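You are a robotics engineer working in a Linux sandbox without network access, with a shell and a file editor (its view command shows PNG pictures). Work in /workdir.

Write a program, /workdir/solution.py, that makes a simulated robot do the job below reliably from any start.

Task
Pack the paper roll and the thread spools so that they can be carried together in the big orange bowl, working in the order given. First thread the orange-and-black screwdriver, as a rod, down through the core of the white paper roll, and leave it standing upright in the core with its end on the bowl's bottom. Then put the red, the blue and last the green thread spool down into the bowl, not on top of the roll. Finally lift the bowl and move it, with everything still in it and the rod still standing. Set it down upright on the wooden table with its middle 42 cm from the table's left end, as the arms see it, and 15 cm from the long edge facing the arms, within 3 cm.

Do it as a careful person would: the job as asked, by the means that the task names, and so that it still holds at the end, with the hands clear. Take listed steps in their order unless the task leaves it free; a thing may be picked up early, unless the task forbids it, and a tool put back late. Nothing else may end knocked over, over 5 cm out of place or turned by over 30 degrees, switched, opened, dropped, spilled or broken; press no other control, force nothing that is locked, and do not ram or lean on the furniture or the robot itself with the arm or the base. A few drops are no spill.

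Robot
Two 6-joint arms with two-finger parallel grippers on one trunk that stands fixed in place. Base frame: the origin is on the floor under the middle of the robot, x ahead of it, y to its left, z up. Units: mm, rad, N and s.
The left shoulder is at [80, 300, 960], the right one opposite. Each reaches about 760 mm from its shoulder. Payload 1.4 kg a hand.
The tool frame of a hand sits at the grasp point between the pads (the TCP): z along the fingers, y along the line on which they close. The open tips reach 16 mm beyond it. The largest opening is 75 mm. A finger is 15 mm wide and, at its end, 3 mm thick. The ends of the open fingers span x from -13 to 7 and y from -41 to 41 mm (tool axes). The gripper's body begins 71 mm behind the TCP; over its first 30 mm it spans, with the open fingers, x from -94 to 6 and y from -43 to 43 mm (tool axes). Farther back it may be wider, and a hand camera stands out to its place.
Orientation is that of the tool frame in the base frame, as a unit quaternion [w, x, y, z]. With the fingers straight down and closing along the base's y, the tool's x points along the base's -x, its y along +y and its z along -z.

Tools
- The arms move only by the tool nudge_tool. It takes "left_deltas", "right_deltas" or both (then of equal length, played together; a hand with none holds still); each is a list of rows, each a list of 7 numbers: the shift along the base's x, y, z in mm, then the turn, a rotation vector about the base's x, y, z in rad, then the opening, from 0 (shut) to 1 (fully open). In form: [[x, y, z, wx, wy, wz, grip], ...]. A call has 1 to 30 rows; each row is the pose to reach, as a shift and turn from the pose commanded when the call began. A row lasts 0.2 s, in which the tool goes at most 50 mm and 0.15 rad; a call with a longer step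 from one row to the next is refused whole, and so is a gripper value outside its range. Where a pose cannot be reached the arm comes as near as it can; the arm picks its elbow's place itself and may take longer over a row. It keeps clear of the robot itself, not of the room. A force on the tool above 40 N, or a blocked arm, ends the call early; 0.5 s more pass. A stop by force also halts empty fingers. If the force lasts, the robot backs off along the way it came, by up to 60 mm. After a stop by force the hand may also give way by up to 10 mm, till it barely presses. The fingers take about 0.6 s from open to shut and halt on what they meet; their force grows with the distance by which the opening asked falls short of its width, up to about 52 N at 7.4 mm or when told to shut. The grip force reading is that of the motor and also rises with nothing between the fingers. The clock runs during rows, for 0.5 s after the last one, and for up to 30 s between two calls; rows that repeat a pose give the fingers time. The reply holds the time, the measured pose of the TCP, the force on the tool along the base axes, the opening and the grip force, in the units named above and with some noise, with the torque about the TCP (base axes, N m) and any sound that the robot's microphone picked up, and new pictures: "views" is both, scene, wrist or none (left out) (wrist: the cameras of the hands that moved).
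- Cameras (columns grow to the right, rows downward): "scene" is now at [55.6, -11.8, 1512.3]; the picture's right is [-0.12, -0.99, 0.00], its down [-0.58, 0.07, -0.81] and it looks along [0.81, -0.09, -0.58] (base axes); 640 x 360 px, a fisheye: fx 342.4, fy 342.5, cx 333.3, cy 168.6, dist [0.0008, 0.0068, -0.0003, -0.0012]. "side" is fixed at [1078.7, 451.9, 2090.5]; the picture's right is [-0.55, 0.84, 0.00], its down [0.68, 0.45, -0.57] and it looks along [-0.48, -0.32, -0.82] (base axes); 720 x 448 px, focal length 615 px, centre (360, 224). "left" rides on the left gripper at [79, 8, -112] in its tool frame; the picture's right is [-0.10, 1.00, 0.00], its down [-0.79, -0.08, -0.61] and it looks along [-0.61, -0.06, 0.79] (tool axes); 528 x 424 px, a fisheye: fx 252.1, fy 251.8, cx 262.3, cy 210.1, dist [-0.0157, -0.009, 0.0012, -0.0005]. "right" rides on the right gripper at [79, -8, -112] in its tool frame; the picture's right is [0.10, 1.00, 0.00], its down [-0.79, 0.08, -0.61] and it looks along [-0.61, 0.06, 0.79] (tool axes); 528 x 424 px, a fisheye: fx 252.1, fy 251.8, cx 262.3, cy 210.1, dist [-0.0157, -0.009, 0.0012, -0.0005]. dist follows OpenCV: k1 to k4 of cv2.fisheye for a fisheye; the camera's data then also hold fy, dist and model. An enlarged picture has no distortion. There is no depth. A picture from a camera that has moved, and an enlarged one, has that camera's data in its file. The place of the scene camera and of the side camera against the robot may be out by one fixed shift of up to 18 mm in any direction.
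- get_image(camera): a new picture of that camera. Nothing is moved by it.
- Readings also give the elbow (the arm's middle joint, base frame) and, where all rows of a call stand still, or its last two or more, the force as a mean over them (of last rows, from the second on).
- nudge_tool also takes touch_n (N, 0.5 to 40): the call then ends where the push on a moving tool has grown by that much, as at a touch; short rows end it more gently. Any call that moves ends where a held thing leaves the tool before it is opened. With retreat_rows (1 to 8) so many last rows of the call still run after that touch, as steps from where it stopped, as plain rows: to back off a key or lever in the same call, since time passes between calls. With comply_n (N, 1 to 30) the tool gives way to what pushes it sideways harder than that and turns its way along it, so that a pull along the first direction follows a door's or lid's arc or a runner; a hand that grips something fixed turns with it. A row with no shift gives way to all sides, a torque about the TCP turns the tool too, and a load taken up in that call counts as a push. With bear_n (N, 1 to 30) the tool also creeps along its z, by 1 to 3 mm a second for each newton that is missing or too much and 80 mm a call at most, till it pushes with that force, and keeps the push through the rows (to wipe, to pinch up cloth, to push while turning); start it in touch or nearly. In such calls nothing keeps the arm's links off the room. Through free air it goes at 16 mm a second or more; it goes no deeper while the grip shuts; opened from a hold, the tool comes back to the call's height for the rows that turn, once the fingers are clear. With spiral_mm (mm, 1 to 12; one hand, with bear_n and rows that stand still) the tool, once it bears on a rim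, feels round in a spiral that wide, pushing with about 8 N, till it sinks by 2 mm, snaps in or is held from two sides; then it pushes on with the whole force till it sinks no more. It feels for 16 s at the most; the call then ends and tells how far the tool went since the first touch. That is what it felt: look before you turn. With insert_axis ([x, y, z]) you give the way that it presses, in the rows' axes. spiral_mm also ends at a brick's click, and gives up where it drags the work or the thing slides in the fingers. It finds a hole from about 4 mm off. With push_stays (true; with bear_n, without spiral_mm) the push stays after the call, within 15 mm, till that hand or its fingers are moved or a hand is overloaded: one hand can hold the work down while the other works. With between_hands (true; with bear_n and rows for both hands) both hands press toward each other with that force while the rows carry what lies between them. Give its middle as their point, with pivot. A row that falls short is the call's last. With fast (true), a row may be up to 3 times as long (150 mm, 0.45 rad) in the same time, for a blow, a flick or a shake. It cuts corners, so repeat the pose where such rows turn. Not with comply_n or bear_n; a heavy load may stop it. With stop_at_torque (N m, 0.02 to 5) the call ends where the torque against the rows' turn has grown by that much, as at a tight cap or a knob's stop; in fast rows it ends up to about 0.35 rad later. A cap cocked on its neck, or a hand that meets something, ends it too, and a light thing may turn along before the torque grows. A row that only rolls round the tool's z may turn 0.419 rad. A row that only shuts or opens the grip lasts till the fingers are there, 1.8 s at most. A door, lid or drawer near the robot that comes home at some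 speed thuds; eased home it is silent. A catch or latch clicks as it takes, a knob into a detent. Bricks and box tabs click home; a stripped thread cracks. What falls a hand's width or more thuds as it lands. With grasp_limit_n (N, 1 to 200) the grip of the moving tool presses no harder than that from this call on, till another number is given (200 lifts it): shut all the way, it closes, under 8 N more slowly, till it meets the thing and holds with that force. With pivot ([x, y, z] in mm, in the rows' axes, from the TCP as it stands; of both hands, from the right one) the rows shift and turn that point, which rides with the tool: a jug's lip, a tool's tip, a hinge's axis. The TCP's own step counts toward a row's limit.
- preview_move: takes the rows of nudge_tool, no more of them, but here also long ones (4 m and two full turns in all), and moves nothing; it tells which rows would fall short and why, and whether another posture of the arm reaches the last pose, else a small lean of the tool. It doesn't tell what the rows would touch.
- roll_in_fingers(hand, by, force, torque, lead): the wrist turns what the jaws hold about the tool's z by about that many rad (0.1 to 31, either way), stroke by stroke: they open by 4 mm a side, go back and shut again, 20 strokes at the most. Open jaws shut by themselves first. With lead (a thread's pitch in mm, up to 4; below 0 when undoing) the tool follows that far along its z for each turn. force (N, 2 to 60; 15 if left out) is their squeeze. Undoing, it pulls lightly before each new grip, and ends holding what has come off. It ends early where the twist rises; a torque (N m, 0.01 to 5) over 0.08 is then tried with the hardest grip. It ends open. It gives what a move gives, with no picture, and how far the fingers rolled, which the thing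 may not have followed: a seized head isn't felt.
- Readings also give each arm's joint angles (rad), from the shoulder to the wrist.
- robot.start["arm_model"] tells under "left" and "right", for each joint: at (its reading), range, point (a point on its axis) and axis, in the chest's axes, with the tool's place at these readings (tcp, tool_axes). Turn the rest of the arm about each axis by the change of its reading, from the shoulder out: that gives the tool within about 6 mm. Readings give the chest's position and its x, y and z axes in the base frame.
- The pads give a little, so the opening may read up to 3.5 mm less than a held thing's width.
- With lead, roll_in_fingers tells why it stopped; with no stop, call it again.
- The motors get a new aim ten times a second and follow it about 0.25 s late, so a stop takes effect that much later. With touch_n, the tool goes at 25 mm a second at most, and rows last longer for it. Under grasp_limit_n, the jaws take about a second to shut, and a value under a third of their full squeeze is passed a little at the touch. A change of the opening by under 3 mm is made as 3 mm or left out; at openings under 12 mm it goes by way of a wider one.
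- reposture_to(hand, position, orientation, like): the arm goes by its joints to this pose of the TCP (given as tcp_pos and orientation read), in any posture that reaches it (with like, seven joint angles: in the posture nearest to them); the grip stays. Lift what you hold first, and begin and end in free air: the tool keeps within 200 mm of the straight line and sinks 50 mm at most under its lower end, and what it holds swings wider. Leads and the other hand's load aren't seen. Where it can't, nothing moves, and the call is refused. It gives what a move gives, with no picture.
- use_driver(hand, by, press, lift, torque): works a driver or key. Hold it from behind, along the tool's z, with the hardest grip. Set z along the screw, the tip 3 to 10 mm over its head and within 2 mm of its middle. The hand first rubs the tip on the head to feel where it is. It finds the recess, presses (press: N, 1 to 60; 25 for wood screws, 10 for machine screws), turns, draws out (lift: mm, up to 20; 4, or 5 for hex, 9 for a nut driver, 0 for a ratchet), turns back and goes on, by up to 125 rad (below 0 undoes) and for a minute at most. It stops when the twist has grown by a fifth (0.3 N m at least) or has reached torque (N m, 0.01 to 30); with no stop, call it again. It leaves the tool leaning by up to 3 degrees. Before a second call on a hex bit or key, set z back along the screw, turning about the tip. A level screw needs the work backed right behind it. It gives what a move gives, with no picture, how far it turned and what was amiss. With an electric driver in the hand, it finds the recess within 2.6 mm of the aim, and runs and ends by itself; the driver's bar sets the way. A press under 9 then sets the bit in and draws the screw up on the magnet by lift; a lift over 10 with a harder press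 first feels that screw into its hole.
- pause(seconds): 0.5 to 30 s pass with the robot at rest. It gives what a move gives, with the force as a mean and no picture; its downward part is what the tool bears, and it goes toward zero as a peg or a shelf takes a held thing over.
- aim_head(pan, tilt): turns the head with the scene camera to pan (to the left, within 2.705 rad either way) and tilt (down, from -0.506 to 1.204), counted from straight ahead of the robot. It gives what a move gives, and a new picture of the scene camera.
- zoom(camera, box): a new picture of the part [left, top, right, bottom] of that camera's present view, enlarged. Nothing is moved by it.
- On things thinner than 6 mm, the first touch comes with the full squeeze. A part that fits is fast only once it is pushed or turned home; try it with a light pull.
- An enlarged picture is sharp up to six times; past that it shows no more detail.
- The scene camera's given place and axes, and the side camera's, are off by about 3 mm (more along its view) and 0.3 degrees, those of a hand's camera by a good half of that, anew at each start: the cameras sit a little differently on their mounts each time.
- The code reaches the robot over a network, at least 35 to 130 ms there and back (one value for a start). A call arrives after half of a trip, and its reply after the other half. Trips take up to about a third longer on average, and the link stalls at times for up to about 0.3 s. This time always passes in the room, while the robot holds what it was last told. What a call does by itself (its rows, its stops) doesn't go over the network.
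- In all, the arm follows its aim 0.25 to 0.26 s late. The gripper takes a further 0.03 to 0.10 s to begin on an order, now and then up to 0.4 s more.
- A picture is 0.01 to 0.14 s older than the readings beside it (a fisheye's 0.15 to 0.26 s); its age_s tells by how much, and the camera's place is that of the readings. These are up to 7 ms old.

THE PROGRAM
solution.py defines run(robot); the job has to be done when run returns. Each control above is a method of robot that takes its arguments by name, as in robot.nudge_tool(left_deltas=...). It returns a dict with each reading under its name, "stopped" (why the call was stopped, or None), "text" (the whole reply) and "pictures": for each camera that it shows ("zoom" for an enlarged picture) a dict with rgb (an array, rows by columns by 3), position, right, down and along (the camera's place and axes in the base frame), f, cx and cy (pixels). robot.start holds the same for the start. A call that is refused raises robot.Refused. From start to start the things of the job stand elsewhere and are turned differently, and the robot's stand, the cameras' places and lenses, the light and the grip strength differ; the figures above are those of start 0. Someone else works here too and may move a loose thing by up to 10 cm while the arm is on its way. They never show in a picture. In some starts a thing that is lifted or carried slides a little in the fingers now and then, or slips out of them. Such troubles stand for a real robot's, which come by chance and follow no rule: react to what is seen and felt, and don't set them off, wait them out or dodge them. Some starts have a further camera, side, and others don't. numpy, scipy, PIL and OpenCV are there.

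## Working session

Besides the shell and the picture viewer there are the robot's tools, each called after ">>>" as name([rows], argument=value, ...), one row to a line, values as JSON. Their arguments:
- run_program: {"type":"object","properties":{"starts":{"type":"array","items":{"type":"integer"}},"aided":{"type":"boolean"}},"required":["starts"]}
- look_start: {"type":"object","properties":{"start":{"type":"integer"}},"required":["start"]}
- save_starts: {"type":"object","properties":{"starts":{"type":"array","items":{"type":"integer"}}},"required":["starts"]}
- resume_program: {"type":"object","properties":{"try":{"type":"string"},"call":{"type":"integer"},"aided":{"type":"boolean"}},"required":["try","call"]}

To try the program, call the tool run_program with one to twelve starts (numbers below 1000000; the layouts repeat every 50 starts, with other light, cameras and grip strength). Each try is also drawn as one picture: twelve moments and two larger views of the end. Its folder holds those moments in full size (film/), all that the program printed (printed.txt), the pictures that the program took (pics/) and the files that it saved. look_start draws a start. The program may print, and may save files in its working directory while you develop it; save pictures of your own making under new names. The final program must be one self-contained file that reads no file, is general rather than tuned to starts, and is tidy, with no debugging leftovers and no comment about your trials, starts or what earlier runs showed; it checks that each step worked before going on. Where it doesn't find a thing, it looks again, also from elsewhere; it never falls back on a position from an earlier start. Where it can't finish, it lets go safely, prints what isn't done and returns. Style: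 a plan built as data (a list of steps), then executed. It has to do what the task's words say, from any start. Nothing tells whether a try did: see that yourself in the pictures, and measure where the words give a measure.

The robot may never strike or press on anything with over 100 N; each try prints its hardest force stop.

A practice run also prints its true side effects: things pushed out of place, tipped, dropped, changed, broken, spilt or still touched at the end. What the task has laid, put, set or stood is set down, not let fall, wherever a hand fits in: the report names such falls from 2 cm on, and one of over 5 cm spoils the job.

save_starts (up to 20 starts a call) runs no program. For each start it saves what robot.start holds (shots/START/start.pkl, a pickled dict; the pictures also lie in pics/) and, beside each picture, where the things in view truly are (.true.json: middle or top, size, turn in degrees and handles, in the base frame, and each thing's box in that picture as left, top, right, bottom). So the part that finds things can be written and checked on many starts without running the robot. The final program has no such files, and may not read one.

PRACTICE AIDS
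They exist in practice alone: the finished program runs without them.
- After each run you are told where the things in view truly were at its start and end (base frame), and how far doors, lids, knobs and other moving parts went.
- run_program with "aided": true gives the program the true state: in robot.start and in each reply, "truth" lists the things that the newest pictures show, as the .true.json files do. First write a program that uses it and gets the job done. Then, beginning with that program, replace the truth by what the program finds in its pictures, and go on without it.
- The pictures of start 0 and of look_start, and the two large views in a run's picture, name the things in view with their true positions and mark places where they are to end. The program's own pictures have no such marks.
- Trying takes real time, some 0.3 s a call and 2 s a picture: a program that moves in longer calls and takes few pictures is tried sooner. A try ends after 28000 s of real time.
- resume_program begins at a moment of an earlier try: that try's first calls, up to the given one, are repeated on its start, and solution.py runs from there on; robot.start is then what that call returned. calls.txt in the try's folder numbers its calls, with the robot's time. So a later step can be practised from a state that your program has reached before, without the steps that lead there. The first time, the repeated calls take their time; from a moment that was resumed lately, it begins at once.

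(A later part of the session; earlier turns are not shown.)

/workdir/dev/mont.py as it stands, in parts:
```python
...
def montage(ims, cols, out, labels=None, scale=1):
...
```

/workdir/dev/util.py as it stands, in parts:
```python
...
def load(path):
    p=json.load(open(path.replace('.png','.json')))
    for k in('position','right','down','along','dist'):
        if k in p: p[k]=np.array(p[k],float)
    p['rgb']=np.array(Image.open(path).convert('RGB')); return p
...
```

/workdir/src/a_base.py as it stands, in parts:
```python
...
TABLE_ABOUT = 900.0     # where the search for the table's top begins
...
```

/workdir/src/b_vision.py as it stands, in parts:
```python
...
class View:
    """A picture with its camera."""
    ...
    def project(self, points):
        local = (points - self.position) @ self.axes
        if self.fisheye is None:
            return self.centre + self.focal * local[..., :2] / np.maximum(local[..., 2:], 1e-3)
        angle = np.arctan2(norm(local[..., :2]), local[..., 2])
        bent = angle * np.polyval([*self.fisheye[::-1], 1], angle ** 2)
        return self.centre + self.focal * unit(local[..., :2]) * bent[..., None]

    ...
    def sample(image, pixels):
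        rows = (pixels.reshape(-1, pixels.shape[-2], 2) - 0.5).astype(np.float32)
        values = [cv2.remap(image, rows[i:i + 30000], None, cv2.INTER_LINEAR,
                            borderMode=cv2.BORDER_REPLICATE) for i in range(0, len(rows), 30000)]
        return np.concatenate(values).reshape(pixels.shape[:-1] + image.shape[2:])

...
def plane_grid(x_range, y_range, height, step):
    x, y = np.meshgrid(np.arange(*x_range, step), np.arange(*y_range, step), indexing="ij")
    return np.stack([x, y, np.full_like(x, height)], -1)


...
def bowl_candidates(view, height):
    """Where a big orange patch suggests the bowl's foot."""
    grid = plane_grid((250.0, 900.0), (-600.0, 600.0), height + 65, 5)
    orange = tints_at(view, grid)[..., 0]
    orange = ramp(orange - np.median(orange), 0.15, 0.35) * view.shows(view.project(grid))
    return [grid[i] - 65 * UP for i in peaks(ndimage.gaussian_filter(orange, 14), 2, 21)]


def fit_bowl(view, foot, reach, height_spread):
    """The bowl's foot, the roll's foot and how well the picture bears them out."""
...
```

```bash
cd /workdir; cat src/b_vision.py
```

```text
# ---------------------------------------------------------------- pictures

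class View:
    """A picture with its camera."""

    def __init__(self, picture):
        self.position = np.array(picture["position"], float)
        self.axes = np.array([picture[k] for k in ("right", "down", "along")], float).T
        self.focal = np.array([picture["f"], picture.get("fy", picture["f"])])
        self.centre = np.array([picture["cx"], picture["cy"]])
        self.fisheye = picture["dist"] if picture.get("model") == "fisheye" else None
        self.size = np.array(picture["rgb"].shape[1::-1])
        self.rgb = cv2.GaussianBlur(picture["rgb"].astype(np.float32), (0, 0), 0.7)
        red, green, blue = np.moveaxis(self.rgb, -1, 0)
        white = (green + blue) / max(np.percentile(green + blue, 90), 1)
        self.maps = {
            "orange": np.log((red + 12) / (green + 12)),
            "grey": np.log((blue + 12) / (red + 12)),
            "dark": -np.log(green + 40),
            "pale": np.log(blue + 40),
            "white": white,
            "black": -white,
        }

    def moved(self, rotation, shift):
        """The same picture, with the camera carried by a rigid motion of the room."""
        other = object.__new__(View)
        other.__dict__.update(self.__dict__)
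        other.position, other.axes = rotation @ self.position + shift, rotation @ self.axes
        return other

    def project(self, points):
        local = (points - self.position) @ self.axes
        if self.fisheye is None:
            return self.centre + self.focal * local[..., :2] / np.maximum(local[..., 2:], 1e-3)
        angle = np.arctan2(norm(local[..., :2]), local[..., 2])
        bent = angle * np.polyval([*self.fisheye[::-1], 1], angle ** 2)
        return self.centre + self.focal * unit(local[..., :2]) * bent[..., None]

    def shows(self, pixels, border=3):
        return ((pixels > border) & (pixels < self.size - border)).all(-1)

    def pixels_per_mm(self, point):
        return self.focal[0] / norm(point - self.position)

    @staticmethod
    def sample(image, pixels):
        rows = (pixels.reshape(-1, pixels.shape[-2], 2) - 0.5).astype(np.float32)
        values = [cv2.remap(image, rows[i:i + 30000], None, cv2.INTER_LINEAR,
                            borderMode=cv2.BORDER_REPLICATE) for i in range(0, len(rows), 30000)]
        return np.concatenate(values).reshape(pixels.shape[:-1] + image.shape[2:])

    def tints(self, points):
        """log(red / green), log(blue / green) and log(green) at points of the room."""
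        logs = np.log(self.sample(self.rgb, self.project(points)) + 8)
        return logs - logs[..., 1:2] * (1, 0, 1) if logs.ndim else logs


def tints_at(view, points):
    return view.tints(points)[..., [0, 2, 1]]


def plane_grid(x_range, y_range, height, step):
    x, y = np.meshgrid(np.arange(*x_range, step), np.arange(*y_range, step), indexing="ij")
    return np.stack([x, y, np.full_like(x, height)], -1)


# An edge is (map, points, outward normals): the map is higher inside it than outside.

def outline(points, eye, count):
    """Evenly spaced points on the silhouette of a convex body, with their normals."""
    local = (points - eye) @ axes_along(points.mean(0) - eye)
    image = local[:, :2] / local[:, 2:]
    hull = cv2.convexHull(image.astype(np.float32), returnPoints=False)[:, 0]
    hull = np.r_[hull, hull[0]]
    run = np.r_[0, np.cumsum(norm(np.diff(image[hull], axis=0)))]
    wanted = (np.arange(count) + 0.5) * run[-1] / count
    side = np.searchsorted(run, wanted) - 1
    share = ((wanted - run[side]) / (run[side + 1] - run[side]))[:, None]
    start, stop = points[hull[side]], points[hull[side + 1]]
    rim = start + share * (stop - start)
    normals = unit(np.cross(stop - start, rim - eye))
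    return rim, normals * np.sign(((rim - points.mean(0)) * normals).sum(1))[:, None]


def flanks(profile, thing, eye, count):
    """The two long sides of a body of revolution."""
    distances = np.linspace(profile[0][0] + 2, profile[-1][0] - 2, count)
    radii = np.interp(distances, *np.transpose(profile))[:, None]
    side = unit(np.cross(thing.axis, thing.point - eye))
    points = np.concatenate([thing.at(distances) + sign * radii * side for sign in (1, -1)])
    return points, np.repeat([side, -side], count, axis=0)


def front_arc(thing, distance, radius, outward, eye, count, width=1.0):
    """The part of a ring round the thing that faces the eye."""
    middle = thing.at(distance)
    radial = heading(np.linspace(-width, width, count)) @ axes_along(thing.axis, eye - middle).T
    points = middle + radius * radial
    normals = unit(np.cross(np.cross(thing.axis, radial), points - eye))
    return points, normals * np.sign(outward * normals @ thing.axis)[:, None]


def roll_edges(foot, eye):
    return [("white", *outline(solid([(ROLL_TOP, ROLL_RADIUS)], foot), eye, 60)),
            ("black", *outline(solid([(ROLL_TOP, CORE_RADIUS)], foot), eye, 24))]


def bowl_edges(foot, roll_foot, eye):
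    return [("orange", *outline(solid(BOWL_OUTSIDE, foot), eye, 130)), *roll_edges(roll_foot, eye)]


def spool_edges(spool, eye):
    body = [(-SPOOL_BODY_HALF + 5, SPOOL_BODY_RADIUS), (SPOOL_BODY_HALF - 5, SPOOL_BODY_RADIUS)]
    edges = [("dark", *flanks(body, spool, eye, 8))]
    height = (eye - spool.point) @ spool.axis
    for end in (1, -1):
        radius = SPOOL_RADIUS if end * height > SPOOL_BODY_HALF else SPOOL_BODY_RADIUS
        edges.append(("dark", *front_arc(spool, end * SPOOL_BODY_HALF, radius, end, eye, 8, 0.8)))
    cap = np.sign(height) * np.array([SPOOL_BODY_HALF, SPOOL_HALF])
    ring = solid([(h, SPOOL_RADIUS) for h in cap], spool.point, spool.axis)
    return edges + [("pale", *outline(ring, eye, 16))]


def rod_edges(rod, eye):
    return [("grey", *flanks(ROD_GRIP, rod, eye, 14)),
            ("orange", *flanks(ROD_KNOB[1:], rod, eye, 5)),
            ("grey", *front_arc(rod, *ROD_GRIP[0], -1, eye, 8)),
            ("grey", *front_arc(rod, *ROD_GRIP[-1], 1, eye, 8)),
            ("dark", *outline(solid(ROD_BIT, rod.point, rod.axis), eye, 12))]


def edge_pixels(view, points, normals):
    pixels = view.project(points)
    return pixels, unit(view.project(points + 0.3 * normals) - pixels)


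def best_shift(view, edges, reach, steps=14, cap=0.3):
    """The shift of the edges in the picture (pixels) that suits it best, and its score."""
    line = np.linspace(-reach, reach, 2 * steps + 1)
    shifts = combinations(line, line).T[:, None]
    gap = max(1.4 * reach / steps, 1.5)
    contrasts = []
    for name, points, normals in edges:
        pixels, outward = edge_pixels(view, points, normals)
        inside, outside = (view.sample(view.maps[name], pixels + shifts + side * gap * outward)
                           for side in (-1, 1))
        contrasts.append(np.clip(inside - outside, -cap, cap) * view.shows(pixels + shifts))
    scores = np.concatenate(contrasts, 1).mean(1) / cap
    return shifts[scores.argmax(), 0], scores.max()


def snap(view, edges, reach):
    """For each edge point the picture's own edge near it, as (point, pixel, normal, found)."""
    blur = max(1.0, reach / 8)
    offsets = np.arange(-reach - 3 * blur, reach + 3 * blur, 0.5)
    weights = np.exp(-0.5 * (offsets / reach) ** 2) * (abs(offsets) <= reach)
    matches = []
    for name, points, normals in edges:
        pixels, outward = edge_pixels(view, points, normals)
        across = view.sample(view.maps[name], pixels[:, None] + offsets[:, None] * outward[:, None])
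        drop = -2 * blur * ndimage.gaussian_filter1d(across, 2 * blur, axis=1, order=1)
        peak = np.clip((drop * weights).argmax(1), 1, len(offsets) - 2)
        before, top, after = (drop[np.arange(len(peak)), peak + k] for k in (-1, 0, 1))
        fine = np.clip(0.5 * (before - after) / np.minimum(before - 2 * top + after, -1e-9), -1, 1)
        found = pixels + (offsets[peak] + 0.5 * fine)[:, None] * outward
        matches.append((points, found, outward, (top > 0.02) & view.shows(found)))
    return [np.concatenate(column) for column in zip(*matches)]


def solve(residual, x, mean, information, scale, noise):
    """Robust least squares with a Gaussian prior; gives the estimate and its information."""
    for _ in range(3):
        r = residual(x)
        jacobian = np.stack([residual(x + step) - r for step in 1e-4 * np.eye(len(x))], 1) / 1e-4
        weighted = jacobian.T / (1 + (r / scale) ** 2) / noise ** 2
        total = weighted @ jacobian + information
        x = x - np.linalg.solve(total, weighted @ r + information @ (x - mean))
    return x, total


def fit_edges(model, mean, covariance, reach, noise=1.5):
    """Fit a model to a picture's edges.

    model(x) gives the view, a function from the eye to the edges, and the motion that x
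    gives those edges' points. reach (mm) is how far off the edges may be at first.
    Returns x, its covariance and the share of the edge points that the picture bears out.
    """
    information = np.linalg.inv(covariance)

    def edges_at(x):
        view, edges, carry = model(x)
        rotation, shift = carry
        placed = [(name, p @ rotation.T + shift, n @ rotation.T)
                  for name, p, n in edges((view.position - shift) @ rotation)]
        return view, placed, lambda points: (points - shift) @ rotation

    def pixels(x, points):
        view, _, (rotation, shift) = model(x)
        return view.project(points @ rotation.T + shift)

    view, edges, back = edges_at(mean)
    points = np.concatenate([edge[1] for edge in edges])
    scale = view.pixels_per_mm(points.mean(0))
    wanted = view.project(points) + best_shift(view, edges, reach * scale)[0]
    x, _ = solve(lambda x: (pixels(x, back(points)) - wanted).ravel(),
                 mean, mean, information, 1e3, 4 * scale)
    fine = max(2.5, 1.2 * scale)
    for band in (max(reach * scale / 3, 2 * fine), max(reach * scale / 6, 1.5 * fine), fine, fine):
        view, edges, back = edges_at(x)
        points, found, outward, good = snap(view, edges, band)
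        own, found, outward = back(points[good]), found[good], outward[good]

        def residual(x):
            return ((pixels(x, own) - found) * outward).sum(1)

        x, total = solve(residual, x, mean, information, band / 4, noise * max(scale, 1))
    support = (abs(residual(x)) < 0.55 * fine).sum() / len(good)
    return x, np.linalg.inv(total), support


def fit_thing(view, thing, edges_of, shift_spread, turn_spread, reach, about=0.0):
    """The thing as the picture shows it, and how well; the spreads say how sure its place is."""
    pivot = thing.at(about)

    def model(x):
        rotation = turn(x[3:])
        return view, lambda eye: edges_of(thing, eye), (rotation, pivot + x[:3] - rotation @ pivot)

    spread = np.r_[shift_spread, turn_spread] + 1e-4
    x, _, support = fit_edges(model, np.zeros(6), np.diag(spread ** 2), reach)
    rotation, shift = model(x)[2]
    return thing.placed(shift, rotation), support


# ---------------------------------------------------------------- finding things

@dataclass
class Table:
    height: float
    corner: np.ndarray      # where the front edge meets the left end
    inward: np.ndarray      # from the front edge
    rightward: np.ndarray   # from the left end
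    tint: np.ndarray

    def inset(self, points):
        """How far points lie inside the front edge and the left end."""
        return np.minimum((points - self.corner) @ self.inward,
                          (points - self.corner) @ self.rightward)

    def grid(self, above, step):
        return plane_grid((self.corner[0], self.corner[0] + 430),
                          (-800.0, self.corner[1]), self.height + above, step)

    @property
    def goal(self):
        return (self.corner + GOAL_FROM_LEFT_END * self.rightward
                + GOAL_FROM_FRONT_EDGE * self.inward)


def peaks(score, count, apart):
    """Indices of the highest local maxima."""
    where = np.argwhere(score == ndimage.maximum_filter(score, apart))
    return [tuple(i) for i in where[np.argsort(-score[tuple(where.T)])[:count]]]


def bowl_candidates(view, height):
    """Where a big orange patch suggests the bowl's foot."""
    grid = plane_grid((250.0, 900.0), (-600.0, 600.0), height + 65, 5)
    orange = tints_at(view, grid)[..., 0]
    orange = ramp(orange - np.median(orange), 0.15, 0.35) * view.shows(view.project(grid))
    return [grid[i] - 65 * UP for i in peaks(ndimage.gaussian_filter(orange, 14), 2, 21)]


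def fit_bowl(view, foot, reach, height_spread):
    """The bowl's foot, the roll's foot and how well the picture bears them out."""
    bowl, support = fit_thing(view, Thing(foot, UP), lambda t, eye: bowl_edges(t.point, t.point, eye),
                              (100, 100, height_spread), np.zeros(3), reach)
    roll, roll_support = fit_thing(view, bowl, lambda t, eye: roll_edges(t.point, eye),
                                   (5, 5, 0), np.zeros(3), 8)
    return bowl.point, roll.point if roll_support > 0.4 else bowl.point, support


def strongest_border(view, starts, along, outward, height):
    """The straight border of the wood beyond starts: a point on it and its outward normal."""
    distances = np.arange(0.0, 900.0, 2.0)
    points = starts[:, None] + distances[:, None] * outward + (height - starts[0, 2]) * UP
    tint = tints_at(view, points)
    wood = np.clip(tint[..., 0] - tint[..., 1], 0, None) + 0.5 * tint[..., 2]
    drop = np.clip(-ndimage.gaussian_filter1d(wood, 1.2, axis=1, order=1), 0, 0.06)
    drop *= view.shows(view.project(points)) * (np.cumsum(drop, 1) < 2.5)
    sideways = (starts - starts.mean(0)) @ along
    slopes = np.linspace(-0.1, 0.1, 41)
    rows = np.arange(len(starts))[:, None]
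    scores = np.array([
        drop[rows, np.clip(np.arange(len(distances)) + np.rint(s * sideways / 2).astype(int)[:, None],
                           0, len(distances) - 1)].mean(0) for s in slopes])
    best = scores.max(0)
    first = np.argmax(best > 0.75 * best.max())
    nearest = first + best[first:first + 5].argmax()
    slope = slopes[scores[:, nearest].argmax()]
    return starts.mean(0) + distances[nearest] * outward, unit(outward - slope * along), best[nearest]


def find_table(view, foot):
    """The table's corner, from its front edge before the bowl and its left end beside it."""
    starts = foot + np.arange(-400.0, 300.0, 10.0)[:, None] * Y - 90 * X
    front, forward, front_score = strongest_border(view, starts, Y, -X, foot[2] - TABLE_THICK)
    starts = front + np.arange(15.0, 260.0, 5.0)[:, None] * X + (foot[1] + 200 - front[1]) * Y
    left, leftward, left_score = strongest_border(view, starts, X, Y, foot[2])
    leftward = np.cross(forward, UP)
    corner = front + ((left - front) @ leftward) * leftward
    near = plane_grid((corner[0] + 20, corner[0] + 250), (corner[1] - 1000, corner[1] - 20), foot[2], 10)
    tint = np.median(tints_at(view, near).reshape(-1, 3), 0)
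    return Table(foot[2], corner, -forward, -leftward, tint), min(front_score, left_score)


def behind_bowl(view, foot, points):
    """Which points the bowl hides, or lie on it in the picture."""
    mask = np.zeros(view.size[::-1], np.uint8)
    hull = cv2.convexHull(view.project(solid(BOWL_OUTSIDE + (0, 3), foot)).astype(np.int32))
    return view.sample(cv2.fillConvexPoly(mask, hull, 1), view.project(points)) > 0


def lying_rod(hold, direction, height):
    """The screwdriver on the table, with its handle at hold and its butt toward direction."""
    axis = unit(heading(direction) + ROD_DROOP * UP)
    return Thing(flat(hold) + (height + ROD_REST) * UP - ROD_HOLD * axis, axis)


def rod_candidates(view, table, foot):
    """Where a dark grip, an orange knob and a thin shaft line up."""
    step = 3.0
    grid = table.grid(ROD_REST, step)
    tint = tints_at(view, grid) - table.tint
    seen = ~behind_bowl(view, foot, grid) & view.shows(view.project(grid))
    light = tint[..., 2] - ndimage.median_filter(tint[..., 2], 9)
    maps = {
        "grip": ramp(-tint[..., 2], 0.2, 0.6) * ramp(tint[..., 1] - tint[..., 0], 0.05, 0.25),
        "knob": ramp(tint[..., 0], 0.04, 0.2),
        "thin": ramp(abs(light), 0.03, 0.25),
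    }
    parts = [("grip", 135, 190, 0, 9, 1.0), ("grip", 130, 195, 27, 33, -0.7),
             ("knob", 108, 127, 0, 8, 0.7), ("knob", 105, 130, 24, 30, -0.7),
             ("knob", 197, 205, 0, 8, 0.2), ("thin", 0, 90, 0, 4, 0.8), ("thin", 0, 90, 14, 20, -0.8)]
    offsets = plane_grid((-165.0, 166.0), (-165.0, 166.0), 0.0, step)
    directions = np.arange(72) * np.pi / 36
    scores = np.zeros((len(directions), *grid.shape[:2]), np.float32)
    for score, direction in zip(scores, directions):
        along = offsets @ heading(direction) + ROD_HOLD
        across = abs(offsets @ heading(direction + np.pi / 2))
        for name, image in maps.items():
            masks = [(weight, (along >= a) & (along <= b) & (across >= c) & (across <= d))
                     for part, a, b, c, d, weight in parts if part == name]
            kernel = sum(weight * mask / mask.sum() for weight, mask in masks)
            score += cv2.filter2D(image * seen, -1, kernel, borderType=cv2.BORDER_CONSTANT)
    best = scores.max(0)
    return [lying_rod(grid[i], directions[scores[:, i[0], i[1]].argmax()], table.height)
            for i in peaks(best, 3, 15) if best[i] > 0.6]


def thread_colour(view, spool, table):
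    """The name of the thread's colour, or None where it is no thread."""
    points = np.concatenate([front_arc(spool, h, SPOOL_BODY_RADIUS, 1, view.position, 5, 0.7)[0]
                             for h in (-8, -3, 2)])
    tint = np.median(tints_at(view, points), 0) - table.tint
    name = min(THREADS, key=lambda c: norm(tint[:2] - THREADS[c]))
    return name if norm(tint[:2] - THREADS[name]) < 0.5 and tint[2] < -0.25 else None


def spool_candidates(view, table, foot, colour):
    """Small dark patches of about that colour."""
    grid = table.grid(SPOOL_RADIUS + 3, 3.0)
    tint = tints_at(view, grid) - table.tint
    distances = {name: norm(tint[..., :2] - mean) for name, mean in THREADS.items()}
    like = ramp(-tint[..., 2], 0.2, 0.7) * ramp(-distances[colour], -0.5, -0.2)
    like *= distances[colour] <= np.min(list(distances.values()), 0)
    score = ndimage.gaussian_filter(like, 2) - 1.5 * ndimage.gaussian_filter(like, 8)
    score[behind_bowl(view, foot, grid)] = 0
    return [grid[i] for i in peaks(score, 4, 11) if score[i] > 0.1]


def fit_spool(view, near, height):
    """The spool near a point, standing or lying, and how well the picture bears it out."""
    ray = unit(near - view.position)

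    def guess(above, axis):
        return Thing(near + ray * (height + above - near[2]) / ray[2], axis)

    def score(spool):
        return best_shift(view, spool_edges(spool, view.position),
                          14 * view.pixels_per_mm(near), steps=10, cap=0.4)[1]

    lying = [guess(SPOOL_RADIUS, heading(a)) for a in np.arange(12) * np.pi / 12]
    fits = [fit_thing(view, guess(SPOOL_HALF, UP), spool_edges, (20, 20, 1), (0, 0, 0), 14),
            fit_thing(view, max(lying, key=score), spool_edges, (20, 20, 1), (0, 0, 0.3), 14)]
    return max(fits, key=lambda fit: fit[1])
```

```bash
cd /workdir; cat dev/lib.py; cat dev/tv.py; cat dev/ex3.py
```

```text
import numpy as np
from scipy.spatial.transform import Rotation as Rot
np.set_printoptions(precision=2,suppress=True,linewidth=170)
def unit(v): v=np.asarray(v,float); return v/np.linalg.norm(v)
def rv(w): return Rot.from_rotvec(w).as_matrix()
def Rx(a): return rv([a,0,0])
def Ry(a): return rv([0,a,0])
def Rz(a): return rv([0,0,a])
def q2R(q): return Rot.from_quat([q[1],q[2],q[3],q[0]]).as_matrix()
def logR(R): return Rot.from_matrix(R).as_rotvec()
DOWN=np.diag([-1.,1,-1])
OFF=np.array([44.,0,166.3])
# own angles: azimuth, shoulder, elbow, pitch, yaw, roll
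LO=np.array([-2.5,-1.53,0.3,-1.536,-1.536,-2.059]); HI=np.array([2.5,2.05,3.05,1.536,1.536,2.059])
def base(h): return np.array([60.,300. if h=='left' else -300.,960.])
def fk(h,q,full=False):
    A=Rz(q[0]); S=base(h)+A@[20,0,0]
    E=S+A@Ry(q[1])@[0,0,264.]
    P=E+A@Ry(q[1]+q[2]-np.pi/2)@[245.,0,60]
    B=A@Ry(q[1]+q[2]+q[3]-np.pi)
    W=P+B@[0,0,-74.]
    R=B@Rx(q[4])@Rz(q[5])@DOWN
    p=W+R@OFF
    return (p,R,S,E,P,W) if full else (p,R)
def ik(h,p,R):
    W=np.asarray(p)-R@OFF-base(h)
    az=np.arctan2(W[1],W[0]); rho=np.hypot(W[0],W[1])
    M=Rz(-az)@R@DOWN
    yaw=np.arcsin(np.clip(-M[1,2],-1,1)); pit=np.arctan2(M[0,2],M[2,2]); roll=np.arctan2(M[1,0],M[1,1])
    x=rho+74*np.sin(pit)-20; z=W[2]+74*np.cos(pit)
    L2=np.hypot(245,60); d=np.hypot(x,z)
    c=(d*d-264**2-L2**2)/(2*264*L2)
    if abs(c)>1: return None
    b=np.arccos(c)
    q2=np.arctan2(x,z)-np.arctan2(L2*np.sin(b),264+L2*np.cos(b))
    q4=b+np.arctan2(60,245)
    return np.array([az,q2,q4,pit+np.pi-q2-q4,yaw,roll])
def margin(q):
    if q is None: return -1
    return float(min((q-LO).min(),(HI-q).min()))
def own(h,j):
    s=-1 if h=='left' else 1
    return np.array([s*j[0],j[1],j[3],j[4],-s*(j[5]-np.pi/2),-s*j[6]])
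def project(p,X):
    d=np.asarray(X,float)-p['position']; x,y,z=d@p['right'],d@p['down'],d@p['along']
    if p.get('model')=='fisheye':
        r=np.hypot(x,y)+1e-9; th=np.arctan2(r,z); k=p['dist']
        td=th*(1+k[0]*th**2+k[1]*th**4+k[2]*th**6+k[3]*th**8)
        return np.stack([p['cx']+p['f']*td*x/r,p['cy']+p['fy']*td*y/r],-1)
    return np.stack([p['cx']+p['f']*x/z,p['cy']+p['f']*y/z],-1)
def rays(p,uv):
    uv=np.asarray(uv,float); x=(uv[...,0]-p['cx'])/p['f']; y=(uv[...,1]-p['cy'])/p.get('fy',p['f'])
    if p.get('model')=='fisheye':
        td=np.hypot(x,y)+1e-9; th=td.copy(); k=p['dist']
        for _ in range(8): th=td/(1+k[0]*th**2+k[1]*th**4+k[2]*th**6+k[3]*th**8)
        v=np.stack([x/td*np.sin(th),y/td*np.sin(th),np.cos(th)],-1)
    else:
        v=np.stack([x,y,np.ones_like(x)],-1); v/=np.linalg.norm(v,axis=-1,keepdims=True)
    return v@np.array([p['right'],p['down'],p['along']])
def onplane(p,uv,z):
    d=rays(p,uv); return p['position']+d*((z-p['position'][2])/d[...,2])[...,None]
class Arm:
    def __init__(s,robot): s.robot=robot; s.r=dict(robot.start); s.g={'left':1,'right':1}; s.log=[]
    def up(s,r): s.r.update(r); return r
    def pose(s,h): return np.array(s.r[h+'_tcp_pos']),q2R(s.r[h+'_orientation'])
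    def q(s,h): return own(h,s.r[h+'_joint angles'])
    def play(s,h,poses,**kw):
        for i in range(0,len(poses),30):
            p0,R0=s.pose(h) if i==0 else poses[i-1]
            rows=[[*(p-p0),*logR(R@R0.T),s.g[h]] for p,R in poses[i:i+30]]
            r=s.up(s.robot.nudge_tool(**{h+'_deltas':np.array(rows).tolist()},**kw))
        p,R=poses[-1]; p1,R1=s.pose(h)
        if r['stopped'] or 'reach' in r['text']: print(h,'to',p.round(1),'err',(p1-p).round(1),np.degrees(logR(R1@R.T)).round(1),r['stopped'],r[h+'_wrist_force'],r['t'],[k for k in r['text'].split('\n') if 'reach' in k])
        return r
    def line(s,h,p,R,step=30,**kw):
        p0,R0=s.pose(h); d=np.array(p)-p0; w=logR(R@R0.T)
        n=int(max(np.linalg.norm(d)/step,np.linalg.norm(w)/0.1))+1
        return s.play(h,[(p0+d*k/n,rv(w*k/n)@R0) for k in range(1,n+1)],**kw)
    def joint(s,h,p,R=None,**kw):
        q1=np.array(p,float) if R is None else ik(h,p,R); q0=s.q(h)
        assert margin(q1)>0,q1
        n=1
        while 1:
            ps=[fk(h,q0+(q1-q0)*k/n) for k in range(n+1)]
            if max(max(np.linalg.norm(a[0]-b[0])/40,np.linalg.norm(logR(a[1]@b[1].T))/0.12) for a,b in zip(ps,ps[1:]))<1: break
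            n+=1
        return s.play(h,ps[1:],**kw)
    def keep(s,tag,r): s.log.append((tag,dict(s.r),r)); return r
import sys,pickle,json,glob,time
exec(open('src/a_base.py').read()+open('src/b_vision.py').read())
np.set_printoptions(precision=1,suppress=True,linewidth=190)
for s in (0,2,3,5,8,14,16,20,24,27,31,33):
    t0=time.time()
    T,log=pickle.load(open(f'runs/005_start{s}/log.pkl','rb')); Z={t:View(list(r['pictures'].values())[0]) for t,_,r in log[:9]}
    v=Z['head']; c=bowl_candidates(v,TABLE_ABOUT)[0]; f,ro,su=fit_bowl(v,c,40,20); f,ro,su2=fit_bowl(Z['plastic bowl'],f,8,20)
    d=f-np.array(T['plastic bowl']['centre'])+[0,0,51]
    tab,sc=find_table(v,f); e=json.load(open(f'shots/{s}/pics/000_scene.true.json'))['things']; e=[t for t in e if t['name']=='table edge']+[T['table edge']]; e=e[0]['top']
    print(s,'bowl',d,round(su,2),round(su2,2),'roll',ro-f,'corner',tab.corner-d-[e[0]-145,e[1]+950,900],np.degrees(bearing(tab.inward)).round(1),round(float(sc),3),end=' ')
    cs=rod_candidates(v,tab,f); r,su=fit_thing(Z['cross screwdriver'],cs[0],rod_edges,(20,20,1),(0.0,0.0,0.15),12,ROD_HOLD)
    t=T['cross screwdriver']; print('rod',len(cs),r.at(103)-d-t['centre'],np.degrees(wrap(bearing(-r.axis)-np.radians(t['yaw']))).round(1),round(su,2))
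    for n in THREADS:
        cs=spool_candidates(v,tab,f,n); z=Z[n+' thread spool']; tr=np.array(T[n+' thread spool']['centre'])
        k=int(np.argmin([norm(c-d-tr) for c in cs])) if cs else None
        if k is None: print('   none',n,end=''); continue
        sp,su=fit_spool(z,cs[k],tab.height); print('   ',n,k,len(cs),sp.point-d-tr,round(sp.lean,1),round(su,2),thread_colour(z,sp,tab),end='')
    print(' t',round(time.time()-t0,1))
import pickle
CAM=np.array([79.,0,-112])
def run(robot):
    A=Arm(robot); rng=np.random.default_rng(1)
    for h,s in(('left',1),('right',-1)):
        p,R=A.pose(h)
        A.line(h,[p[0],p[1],1020],R)
        A.joint(h,[s*0.9,0,1.5,1.3,0,0])
    r=A.keep('head',robot.aim_head(pan=0,tilt=0.9))
    T={t['name']:t for t in r['truth']}
    pic=r['pictures']['scene']
    def zoom(tag,cam,pic,X,hw):
        u,v=project(pic,X); H,W=pic['rgb'].shape[:2]
        u=np.clip(u,hw,W-hw); v=np.clip(v,hw,H-hw)
        return A.keep(tag,robot.zoom(camera=cam,box=[u-hw,v-hw,u+hw,v+hw]))
    for n,hw in (('plastic bowl',75),('cross screwdriver',65),('red thread spool',30),('blue thread spool',30),('green thread spool',30)):
        zoom(n,'scene',pic,T[n]['centre'],hw)
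    for tag,X in (('L',[500,300,900]),('M',[500,0,900]),('R',[500,-330,900])): zoom(tag,'scene',pic,X,125)
    b=np.array(T['plastic bowl']['centre']); top=np.array([b[0],b[1],1005])
    for h,s in(('left',1),('right',-1)):
        k=0
        az0=np.arctan2(*(top-base(h))[1::-1])
        while k<9:
            az=az0+rng.uniform(-1,1); al=rng.uniform(0.3,1.2); roll=rng.uniform(-1.8,1.8)
            R=Rz(az)@Ry(-al)@DOWN@Rz(roll)
            cam=top-R@[-np.sin(0.25),0,np.cos(0.25)]*rng.uniform(260,380)
            P=cam-R@CAM
            q=ik(h,P,R)
            if margin(q)<0.1 or P[2]<1070 or cam[2]<1070 or P[0]<300 or q[1]<-0.5: continue
            q0=A.q(h)
            if any(min((lambda p,R:(p[2],(p+R@CAM)[2]))(*fk(h,q0+(q-q0)*t)))<1040 for t in np.linspace(0.1,1,10)): continue
            A.joint(h,q); A.keep('cal',robot.get_image(camera=h)); k+=1
        A.joint(h,[s*0.2,0.1,1.3,1.1,0,0])
        for n in (['red thread spool','blue thread spool','green thread spool'] if h=='left' else ['cross screwdriver']):
            X=np.array(T[n].get('handles',[T[n]['centre']])[0]); az=np.arctan2(*(X-base(h))[1::-1])
            R=Rz(az)@Ry(-0.7)@DOWN
            for d in (130,60):
                P=X-R[:,2]*d+[0,0,25]
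                if margin(ik(h,P,R))<0.02 or np.hypot(*(P-b)[:2])<190: continue
                A.joint(h,P+[0,0,d*0.3],R) if d==130 and margin(ik(h,P+[0,0,d*0.3],R))>0 else None
                A.line(h,P,R); r=A.keep('hover '+n,robot.get_image(camera=h))
                zoom('hoverz '+n,h,r['pictures'][h],X,90)
            A.line(h,A.pose(h)[0]+[-30,0,70],R)
        A.joint(h,[s*0.9,0,1.5,1.3,0,0])
    pickle.dump((T,A.log),open('log.pkl','wb'))
```

```bash
cd /workdir; cat dev/mont.py dev/util.py; cat > dev/t2.py <<'E'
import sys,pickle,json,glob,time
exec(open('src/a_base.py').read()+open('src/b_vision.py').read())
sys.path.insert(0,'dev'); from mont import montage
ims=[];lab=[]
for s in (0,3,8,27):
    T,log=pickle.load(open(f'runs/005_start{s}/log.pkl','rb'))
    ims.append(log[0][2]['pictures']['scene']['rgb']); lab.append(str(s))
montage(ims,2,'dev/m.png',lab,1)
print(T['table edge'] if 'table edge' in T else T.keys())
E
python3 dev/t2.py
```

```text
import sys, pickle, numpy as np
from PIL import Image, ImageDraw
def montage(ims, cols, out, labels=None, scale=1):
    ims=[Image.fromarray(i) if isinstance(i,np.ndarray) else i for i in ims]
    w=max(i.width for i in ims); h=max(i.height for i in ims)
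    rows=(len(ims)+cols-1)//cols
    M=Image.new('RGB',(w*cols,h*rows))
    for k,i in enumerate(ims):
        M.paste(i,((k%cols)*w,(k//cols)*h))
        if labels: ImageDraw.Draw(M).text(((k%cols)*w+3,(k//cols)*h+3),str(labels[k]),fill=(255,255,0))
    if scale!=1: M=M.resize((int(M.width*scale),int(M.height*scale)),Image.LANCZOS)
    M.save(out)
if __name__=='__main__':
    cam=sys.argv[1]; ss=[int(a) for a in sys.argv[2:]]
    montage([pickle.load(open(f'shots/{s}/start.pkl','rb'))['pictures'][cam]['rgb'] for s in ss],3,'dev/m.png',ss)
import sys,json,glob,pickle,cv2; sys.path.insert(0,'/workdir/dev')
from lib import *
from mont import *
def load(path):
    p=json.load(open(path.replace('.png','.json')))
    for k in('position','right','down','along','dist'):
        if k in p: p[k]=np.array(p[k],float)
    p['rgb']=np.array(Image.open(path).convert('RGB')); return p
def rect(p,o,ex,ey,xr,yr,s,grid=10):
    xs=np.arange(xr[0],xr[1],1/s); ys=np.arange(yr[0],yr[1],1/s)
    X=np.asarray(o,float)+xs[None,:,None]*np.asarray(ex,float)+ys[:,None,None]*np.asarray(ey,float)
    uv=project(p,X).astype(np.float32)-0.5
    im=cv2.remap(p['rgb'],uv[...,0],uv[...,1],cv2.INTER_LINEAR)
    if grid:
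        im=(255*(im/255.)**0.6).astype(np.uint8); ov=im.copy()
        for x in range(int(np.ceil(xr[0]/grid))*grid,xr[1],grid):
            cv2.line(ov,(int((x-xr[0])*s),0),(int((x-xr[0])*s),9999),(0,255,255) if x%50 else (255,255,0),1)
        for y in range(int(np.ceil(yr[0]/grid))*grid,yr[1],grid):
            cv2.line(ov,(0,int((y-yr[0])*s)),(9999,int((y-yr[0])*s)),(0,255,255) if y%50 else (255,255,0),1)
        im=cv2.addWeighted(im,.7,ov,.3,0)
        for x in range(int(np.ceil(xr[0]/50))*50,xr[1],50): cv2.putText(im,str(x),(int((x-xr[0])*s),12),0,.45,(255,255,255))
        for y in range(int(np.ceil(yr[0]/50))*50,yr[1],50): cv2.putText(im,str(y),(0,int((y-yr[0])*s)),0,.45,(255,255,255))
    return im
{'name': 'table edge', 'top': [485.0, -450.0, 900.0], 'size': [1200.0, 240.0], 'yaw': 90.0}
```

View /workdir/dev/m.png

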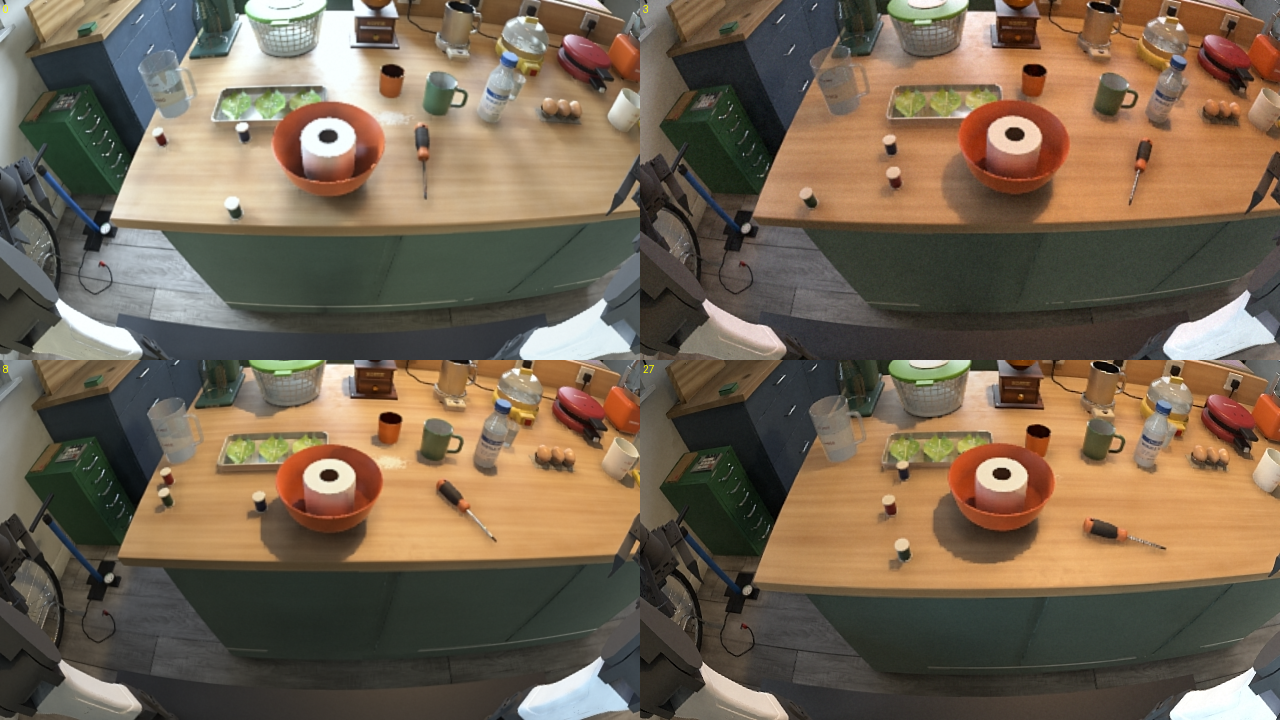

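```bash
cd /workdir; cat > dev/t2.py <<'E'
import sys,pickle,json,glob,time
exec(open('src/a_base.py').read()+open('src/b_vision.py').read())
np.set_printoptions(precision=2,suppress=True,linewidth=220)
sys.path.insert(0,'dev'); from mont import montage
ims=[];lab=[]
for s in (0,2,3,5,8,14,16,20,24,27,31,33):
    T,log=pickle.load(open(f'runs/005_start{s}/log.pkl','rb')); Z={t:View(list(r['pictures'].values())[0]) for t,_,r in log[:9]}
    v=Z['head']; c=bowl_candidates(v,TABLE_ABOUT)[0]; f,ro,su=fit_bowl(v,c,40,20); f,ro,su2=fit_bowl(Z['plastic bowl'],f,8,20)
    d=f-np.array(T['plastic bowl']['centre'])+[0,0,51]
    e=json.load(open(f'shots/{s}/pics/000_scene.true.json'))['things']; e=[t for t in e if t['name']=='table edge']+[T.get('table edge')]; e=e[0]['top']
    ex=e[0]-145; ey=e[1]+950
    g=plane_grid((ex-60,ex+40),(ey-250,ey+50),900.,0.5)+d
    im=Z['L'].sample(Z['L'].rgb,Z['L'].project(g))[::-1,::-1]
    im=np.ascontiguousarray((255*(im/255)**0.6).astype(np.uint8)); im[80,::6]=(0,255,255); im[::6,100]=(0,255,255)
    for k in range(1,6): im[80+20*k,590:]=(255,255,0)
    ims.append(im); lab.append(f'{s} {ex}')
montage(ims,3,'dev/m.png',lab,0.7)
E
python3 dev/t2.py
```

```text
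(no output)
```

View /workdir/dev/m.png

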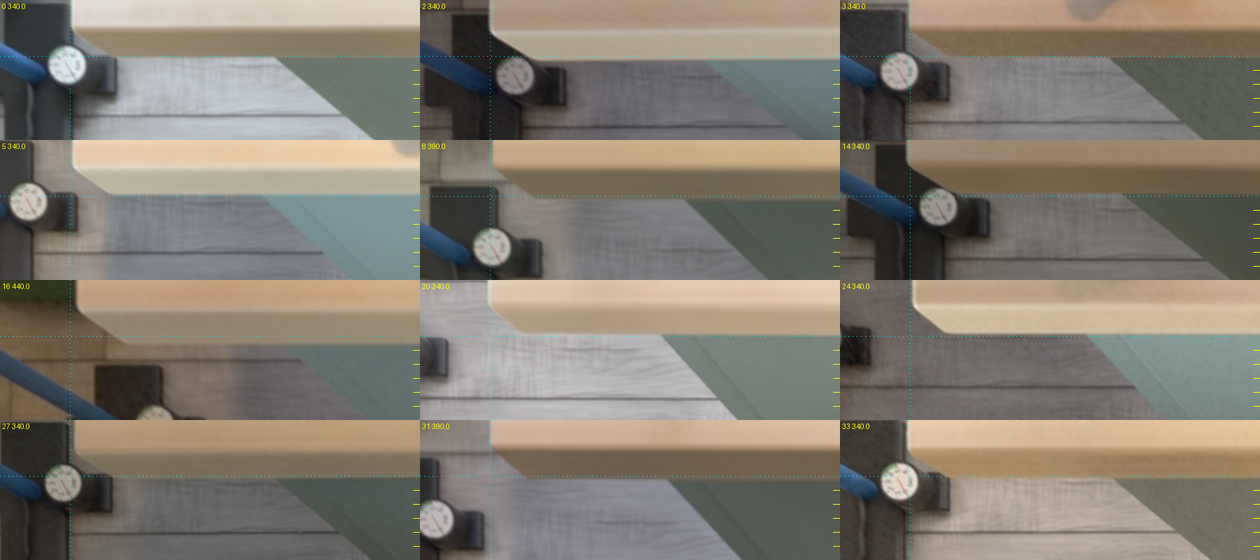

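View /workdir/start0/pics/000_scene.png

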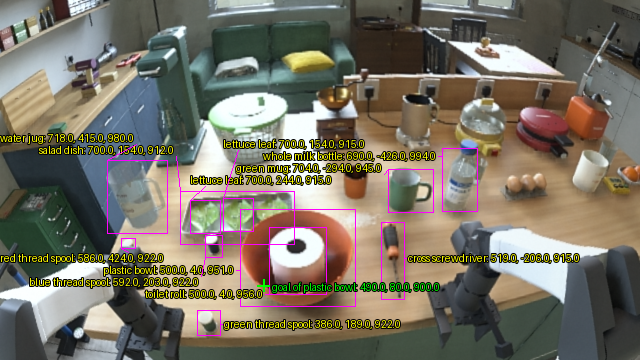

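View /workdir/start0/pics/000_side.png

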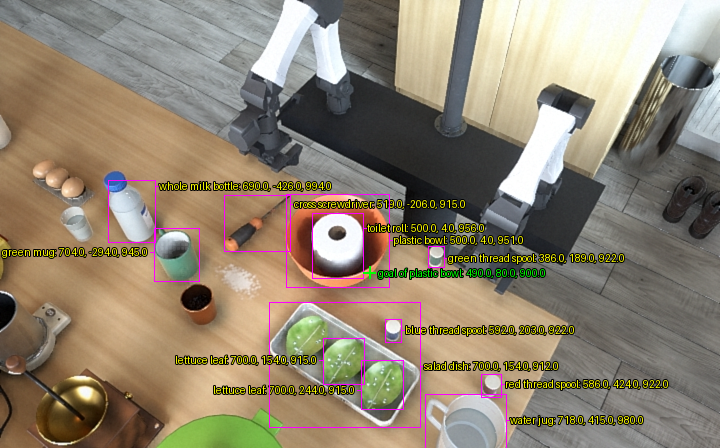

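```bash
cd /workdir; ls start0 start0/pics pics; python3 -c "
import json
for t in json.load(open('shots/0/pics/000_scene.true.json'))['things']: print(t)
print(json.load(open('shots/0/pics/000_scene.true.json')).keys())"
```

```text
pics:

start0:
pics

start0/pics:
000_left.json
000_left.png
000_right.json
000_right.png
000_scene.json
000_scene.png
000_side.json
000_side.png
{'name': 'cross screwdriver', 'centre': [519.0, -206.0, 915.0], 'size': [204.0, 34.0, 31.0], 'yaw': 174.0, 'tilt': 0, 'foot_top_z': [900.0, 931.0], 'handles': [[575.0, -212.0, 915.0]], 'box': [381, 222, 404, 299]}
{'name': 'red thread spool', 'centre': [586.0, 424.0, 922.0], 'size': [30.0, 30.0, 44.0], 'yaw': -138.0, 'tilt': 0, 'foot_top_z': [900.0, 944.0], 'box': [121, 238, 135, 248]}
{'name': 'plastic bowl', 'centre': [500.0, 4.0, 951.0], 'size': [220.0, 214.0, 101.0], 'yaw': 90.0, 'tilt': 0, 'foot_top_z': [900.0, 1001.0], 'box': [240, 209, 355, 306]}
{'name': 'blue thread spool', 'centre': [592.0, 203.0, 922.0], 'size': [30.0, 30.0, 44.0], 'yaw': 5.0, 'tilt': 0, 'foot_top_z': [900.0, 944.0], 'box': [205, 235, 222, 257]}
{'name': 'green thread spool', 'centre': [386.0, 189.0, 922.0], 'size': [30.0, 30.0, 44.0], 'yaw': 126.0, 'tilt': 0, 'foot_top_z': [900.0, 944.0], 'box': [197, 310, 220, 335]}
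{'name': 'table edge', 'top': [485.0, -450.0, 900.0], 'size': [1200.0, 240.0], 'yaw': 90.0}
{'name': 'toilet roll', 'centre': [500.0, 4.0, 956.0], 'size': [108.0, 105.0, 98.0], 'yaw': 90.0, 'tilt': 0, 'foot_top_z': [907.0, 1005.0], 'box': [269, 227, 326, 294]}
{'name': 'lettuce leaf', 'centre': [700.0, 244.0, 915.0], 'size': [80.0, 104.0, 22.0], 'yaw': 94.0, 'tilt': 0, 'foot_top_z': [904.0, 926.0], 'box': [190, 200, 220, 233]}
{'name': 'green mug', 'centre': [704.0, -294.0, 945.0], 'size': [115.0, 76.0, 90.0], 'yaw': -110.0, 'tilt': 0, 'foot_top_z': [900.0, 990.0], 'handles': [[686.0, -341.0, 951.0]], 'box': [388, 169, 433, 212]}
{'name': 'whole milk bottle', 'centre': [690.0, -426.0, 994.0], 'size': [68.0, 68.0, 188.0], 'yaw': -90.0, 'tilt': 0, 'foot_top_z': [900.0, 1088.0], 'box': [442, 148, 477, 211]}
{'name': 'salad dish', 'centre': [700.0, 154.0, 912.0], 'size': [290.0, 135.0, 25.0], 'yaw': 90.0, 'tilt': 0, 'foot_top_z': [900.0, 925.0], 'box': [180, 191, 294, 244]}
{'name': 'lettuce leaf', 'centre': [700.0, 154.0, 915.0], 'size': [80.0, 104.0, 22.0], 'yaw': 90.0, 'tilt': 0, 'foot_top_z': [904.0, 926.0], 'box': [223, 198, 253, 231]}
{'name': 'water jug', 'centre': [718.0, 415.0, 980.0], 'size': [141.0, 101.0, 160.0], 'yaw': -95.0, 'tilt': 0, 'foot_top_z': [900.0, 1060.0], 'handles': [[713.0, 352.0, 991.0]], 'box': [107, 160, 167, 233]}
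dict_keys(['time_s', 'things'])
```

```bash
cd /workdir; cat > dev/t2.py <<'E'
import sys,pickle,json,glob,time
exec(open('src/a_base.py').read()+open('src/b_vision.py').read())
np.set_printoptions(precision=2,suppress=True,linewidth=220)
sys.path.insert(0,'dev'); from mont import montage
ims=[];lab=[]
for s in range(40):
    st=pickle.load(open(f'shots/{s}/start.pkl','rb'))
    if 'side' not in st['pictures']: continue
    v=View(st['pictures']['side']); T={t['name']:t for t in json.load(open(f'shots/{s}/pics/000_scene.true.json'))['things']}
    try:
        b=np.array(T['plastic bowl']['centre'])-[0,0,51]
        f,ro,su=fit_bowl(v,b,25,0.1); d=f-b; e=T['table edge']['top']
    except KeyError: continue
    ex=e[0]-145; ey=e[1]+950
    g=plane_grid((ex-60,ex+100),(ey-250,ey+50),900.,0.5)+d
    im=v.sample(v.rgb,v.project(g))[::-1,::-1]
    im=np.ascontiguousarray((255*(im/255)**0.8).astype(np.uint8)); im[200,::6]=(0,255,255); im[::6,100]=(0,255,255)
    for k in range(-5,6): im[200+20*k,590:]=(255,255,0)
    ims.append(im); lab.append(f'{s} {ex} {d} {su:.2f}')
    if len(ims)==6: break
montage(ims,3,'dev/m.png',lab,0.7)
E
python3 dev/t2.py
```

```text
(no output)
```

View /workdir/dev/m.png

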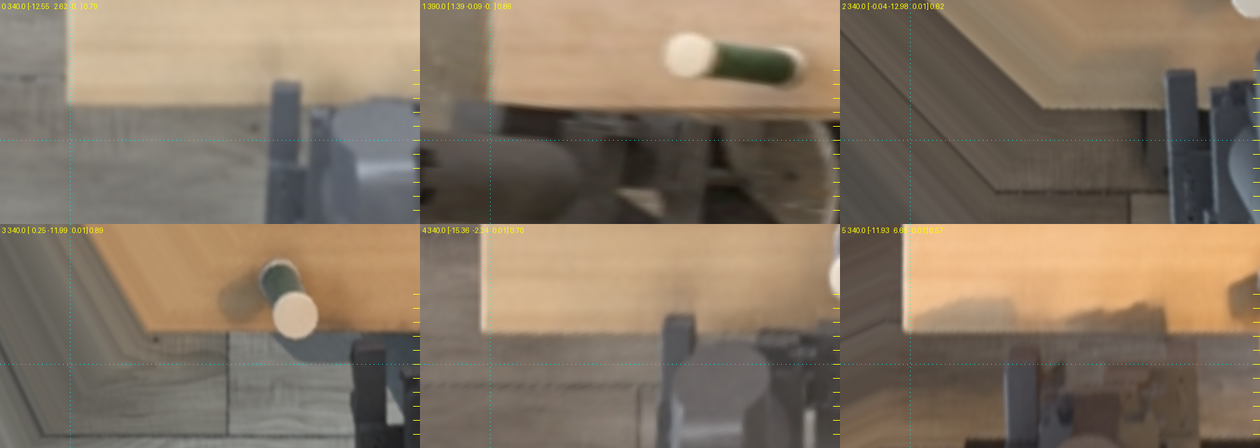

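>>> look_start(start=16)

```text
t: 0.0
left_tcp_pos: [305.9, 297.8, 885.0]
left_orientation: [0.002, 0.004, 1.0, -0.004]
left_wrist_force: [0.1, 0.1, 0.2]
left_wrist_torque: [0.0, -0.04, -0.03]
left_grip_width: 75.0
left_gripper_force: 0.1
left_joint angles: [0.003, 0.138, 0.0, 2.065, 0.937, 1.562, -0.005]
left_elbow: [115.8, 299.9, 1221.8]
right_tcp_pos: [305.7, -300.0, 884.6]
right_orientation: [0.001, -0.001, 1.0, 0.003]
right_wrist_force: [-1.0, -0.2, 0.5]
right_wrist_torque: [-0.02, 0.02, 0.0]
right_grip_width: 75.0
right_gripper_force: 0.0
right_joint angles: [-0.002, 0.138, 0.0, 2.066, 0.935, 1.566, -0.003]
right_elbow: [116.0, -300.1, 1220.9]
chest position: [0.0, -0.0, 959.9]
chest axes: [[1.0, 0.0, 0.0], [0.0, 1.0, 0.0], [0.0, 0.0, 1.0]]
head pan, tilt: [-0.26, 0.859]
pictures: runs/006_start16/pics/000_scene.png, runs/006_start16/pics/000_right.png, runs/006_start16/pics/000_left.png, runs/006_start16/pics/000_side.png
```

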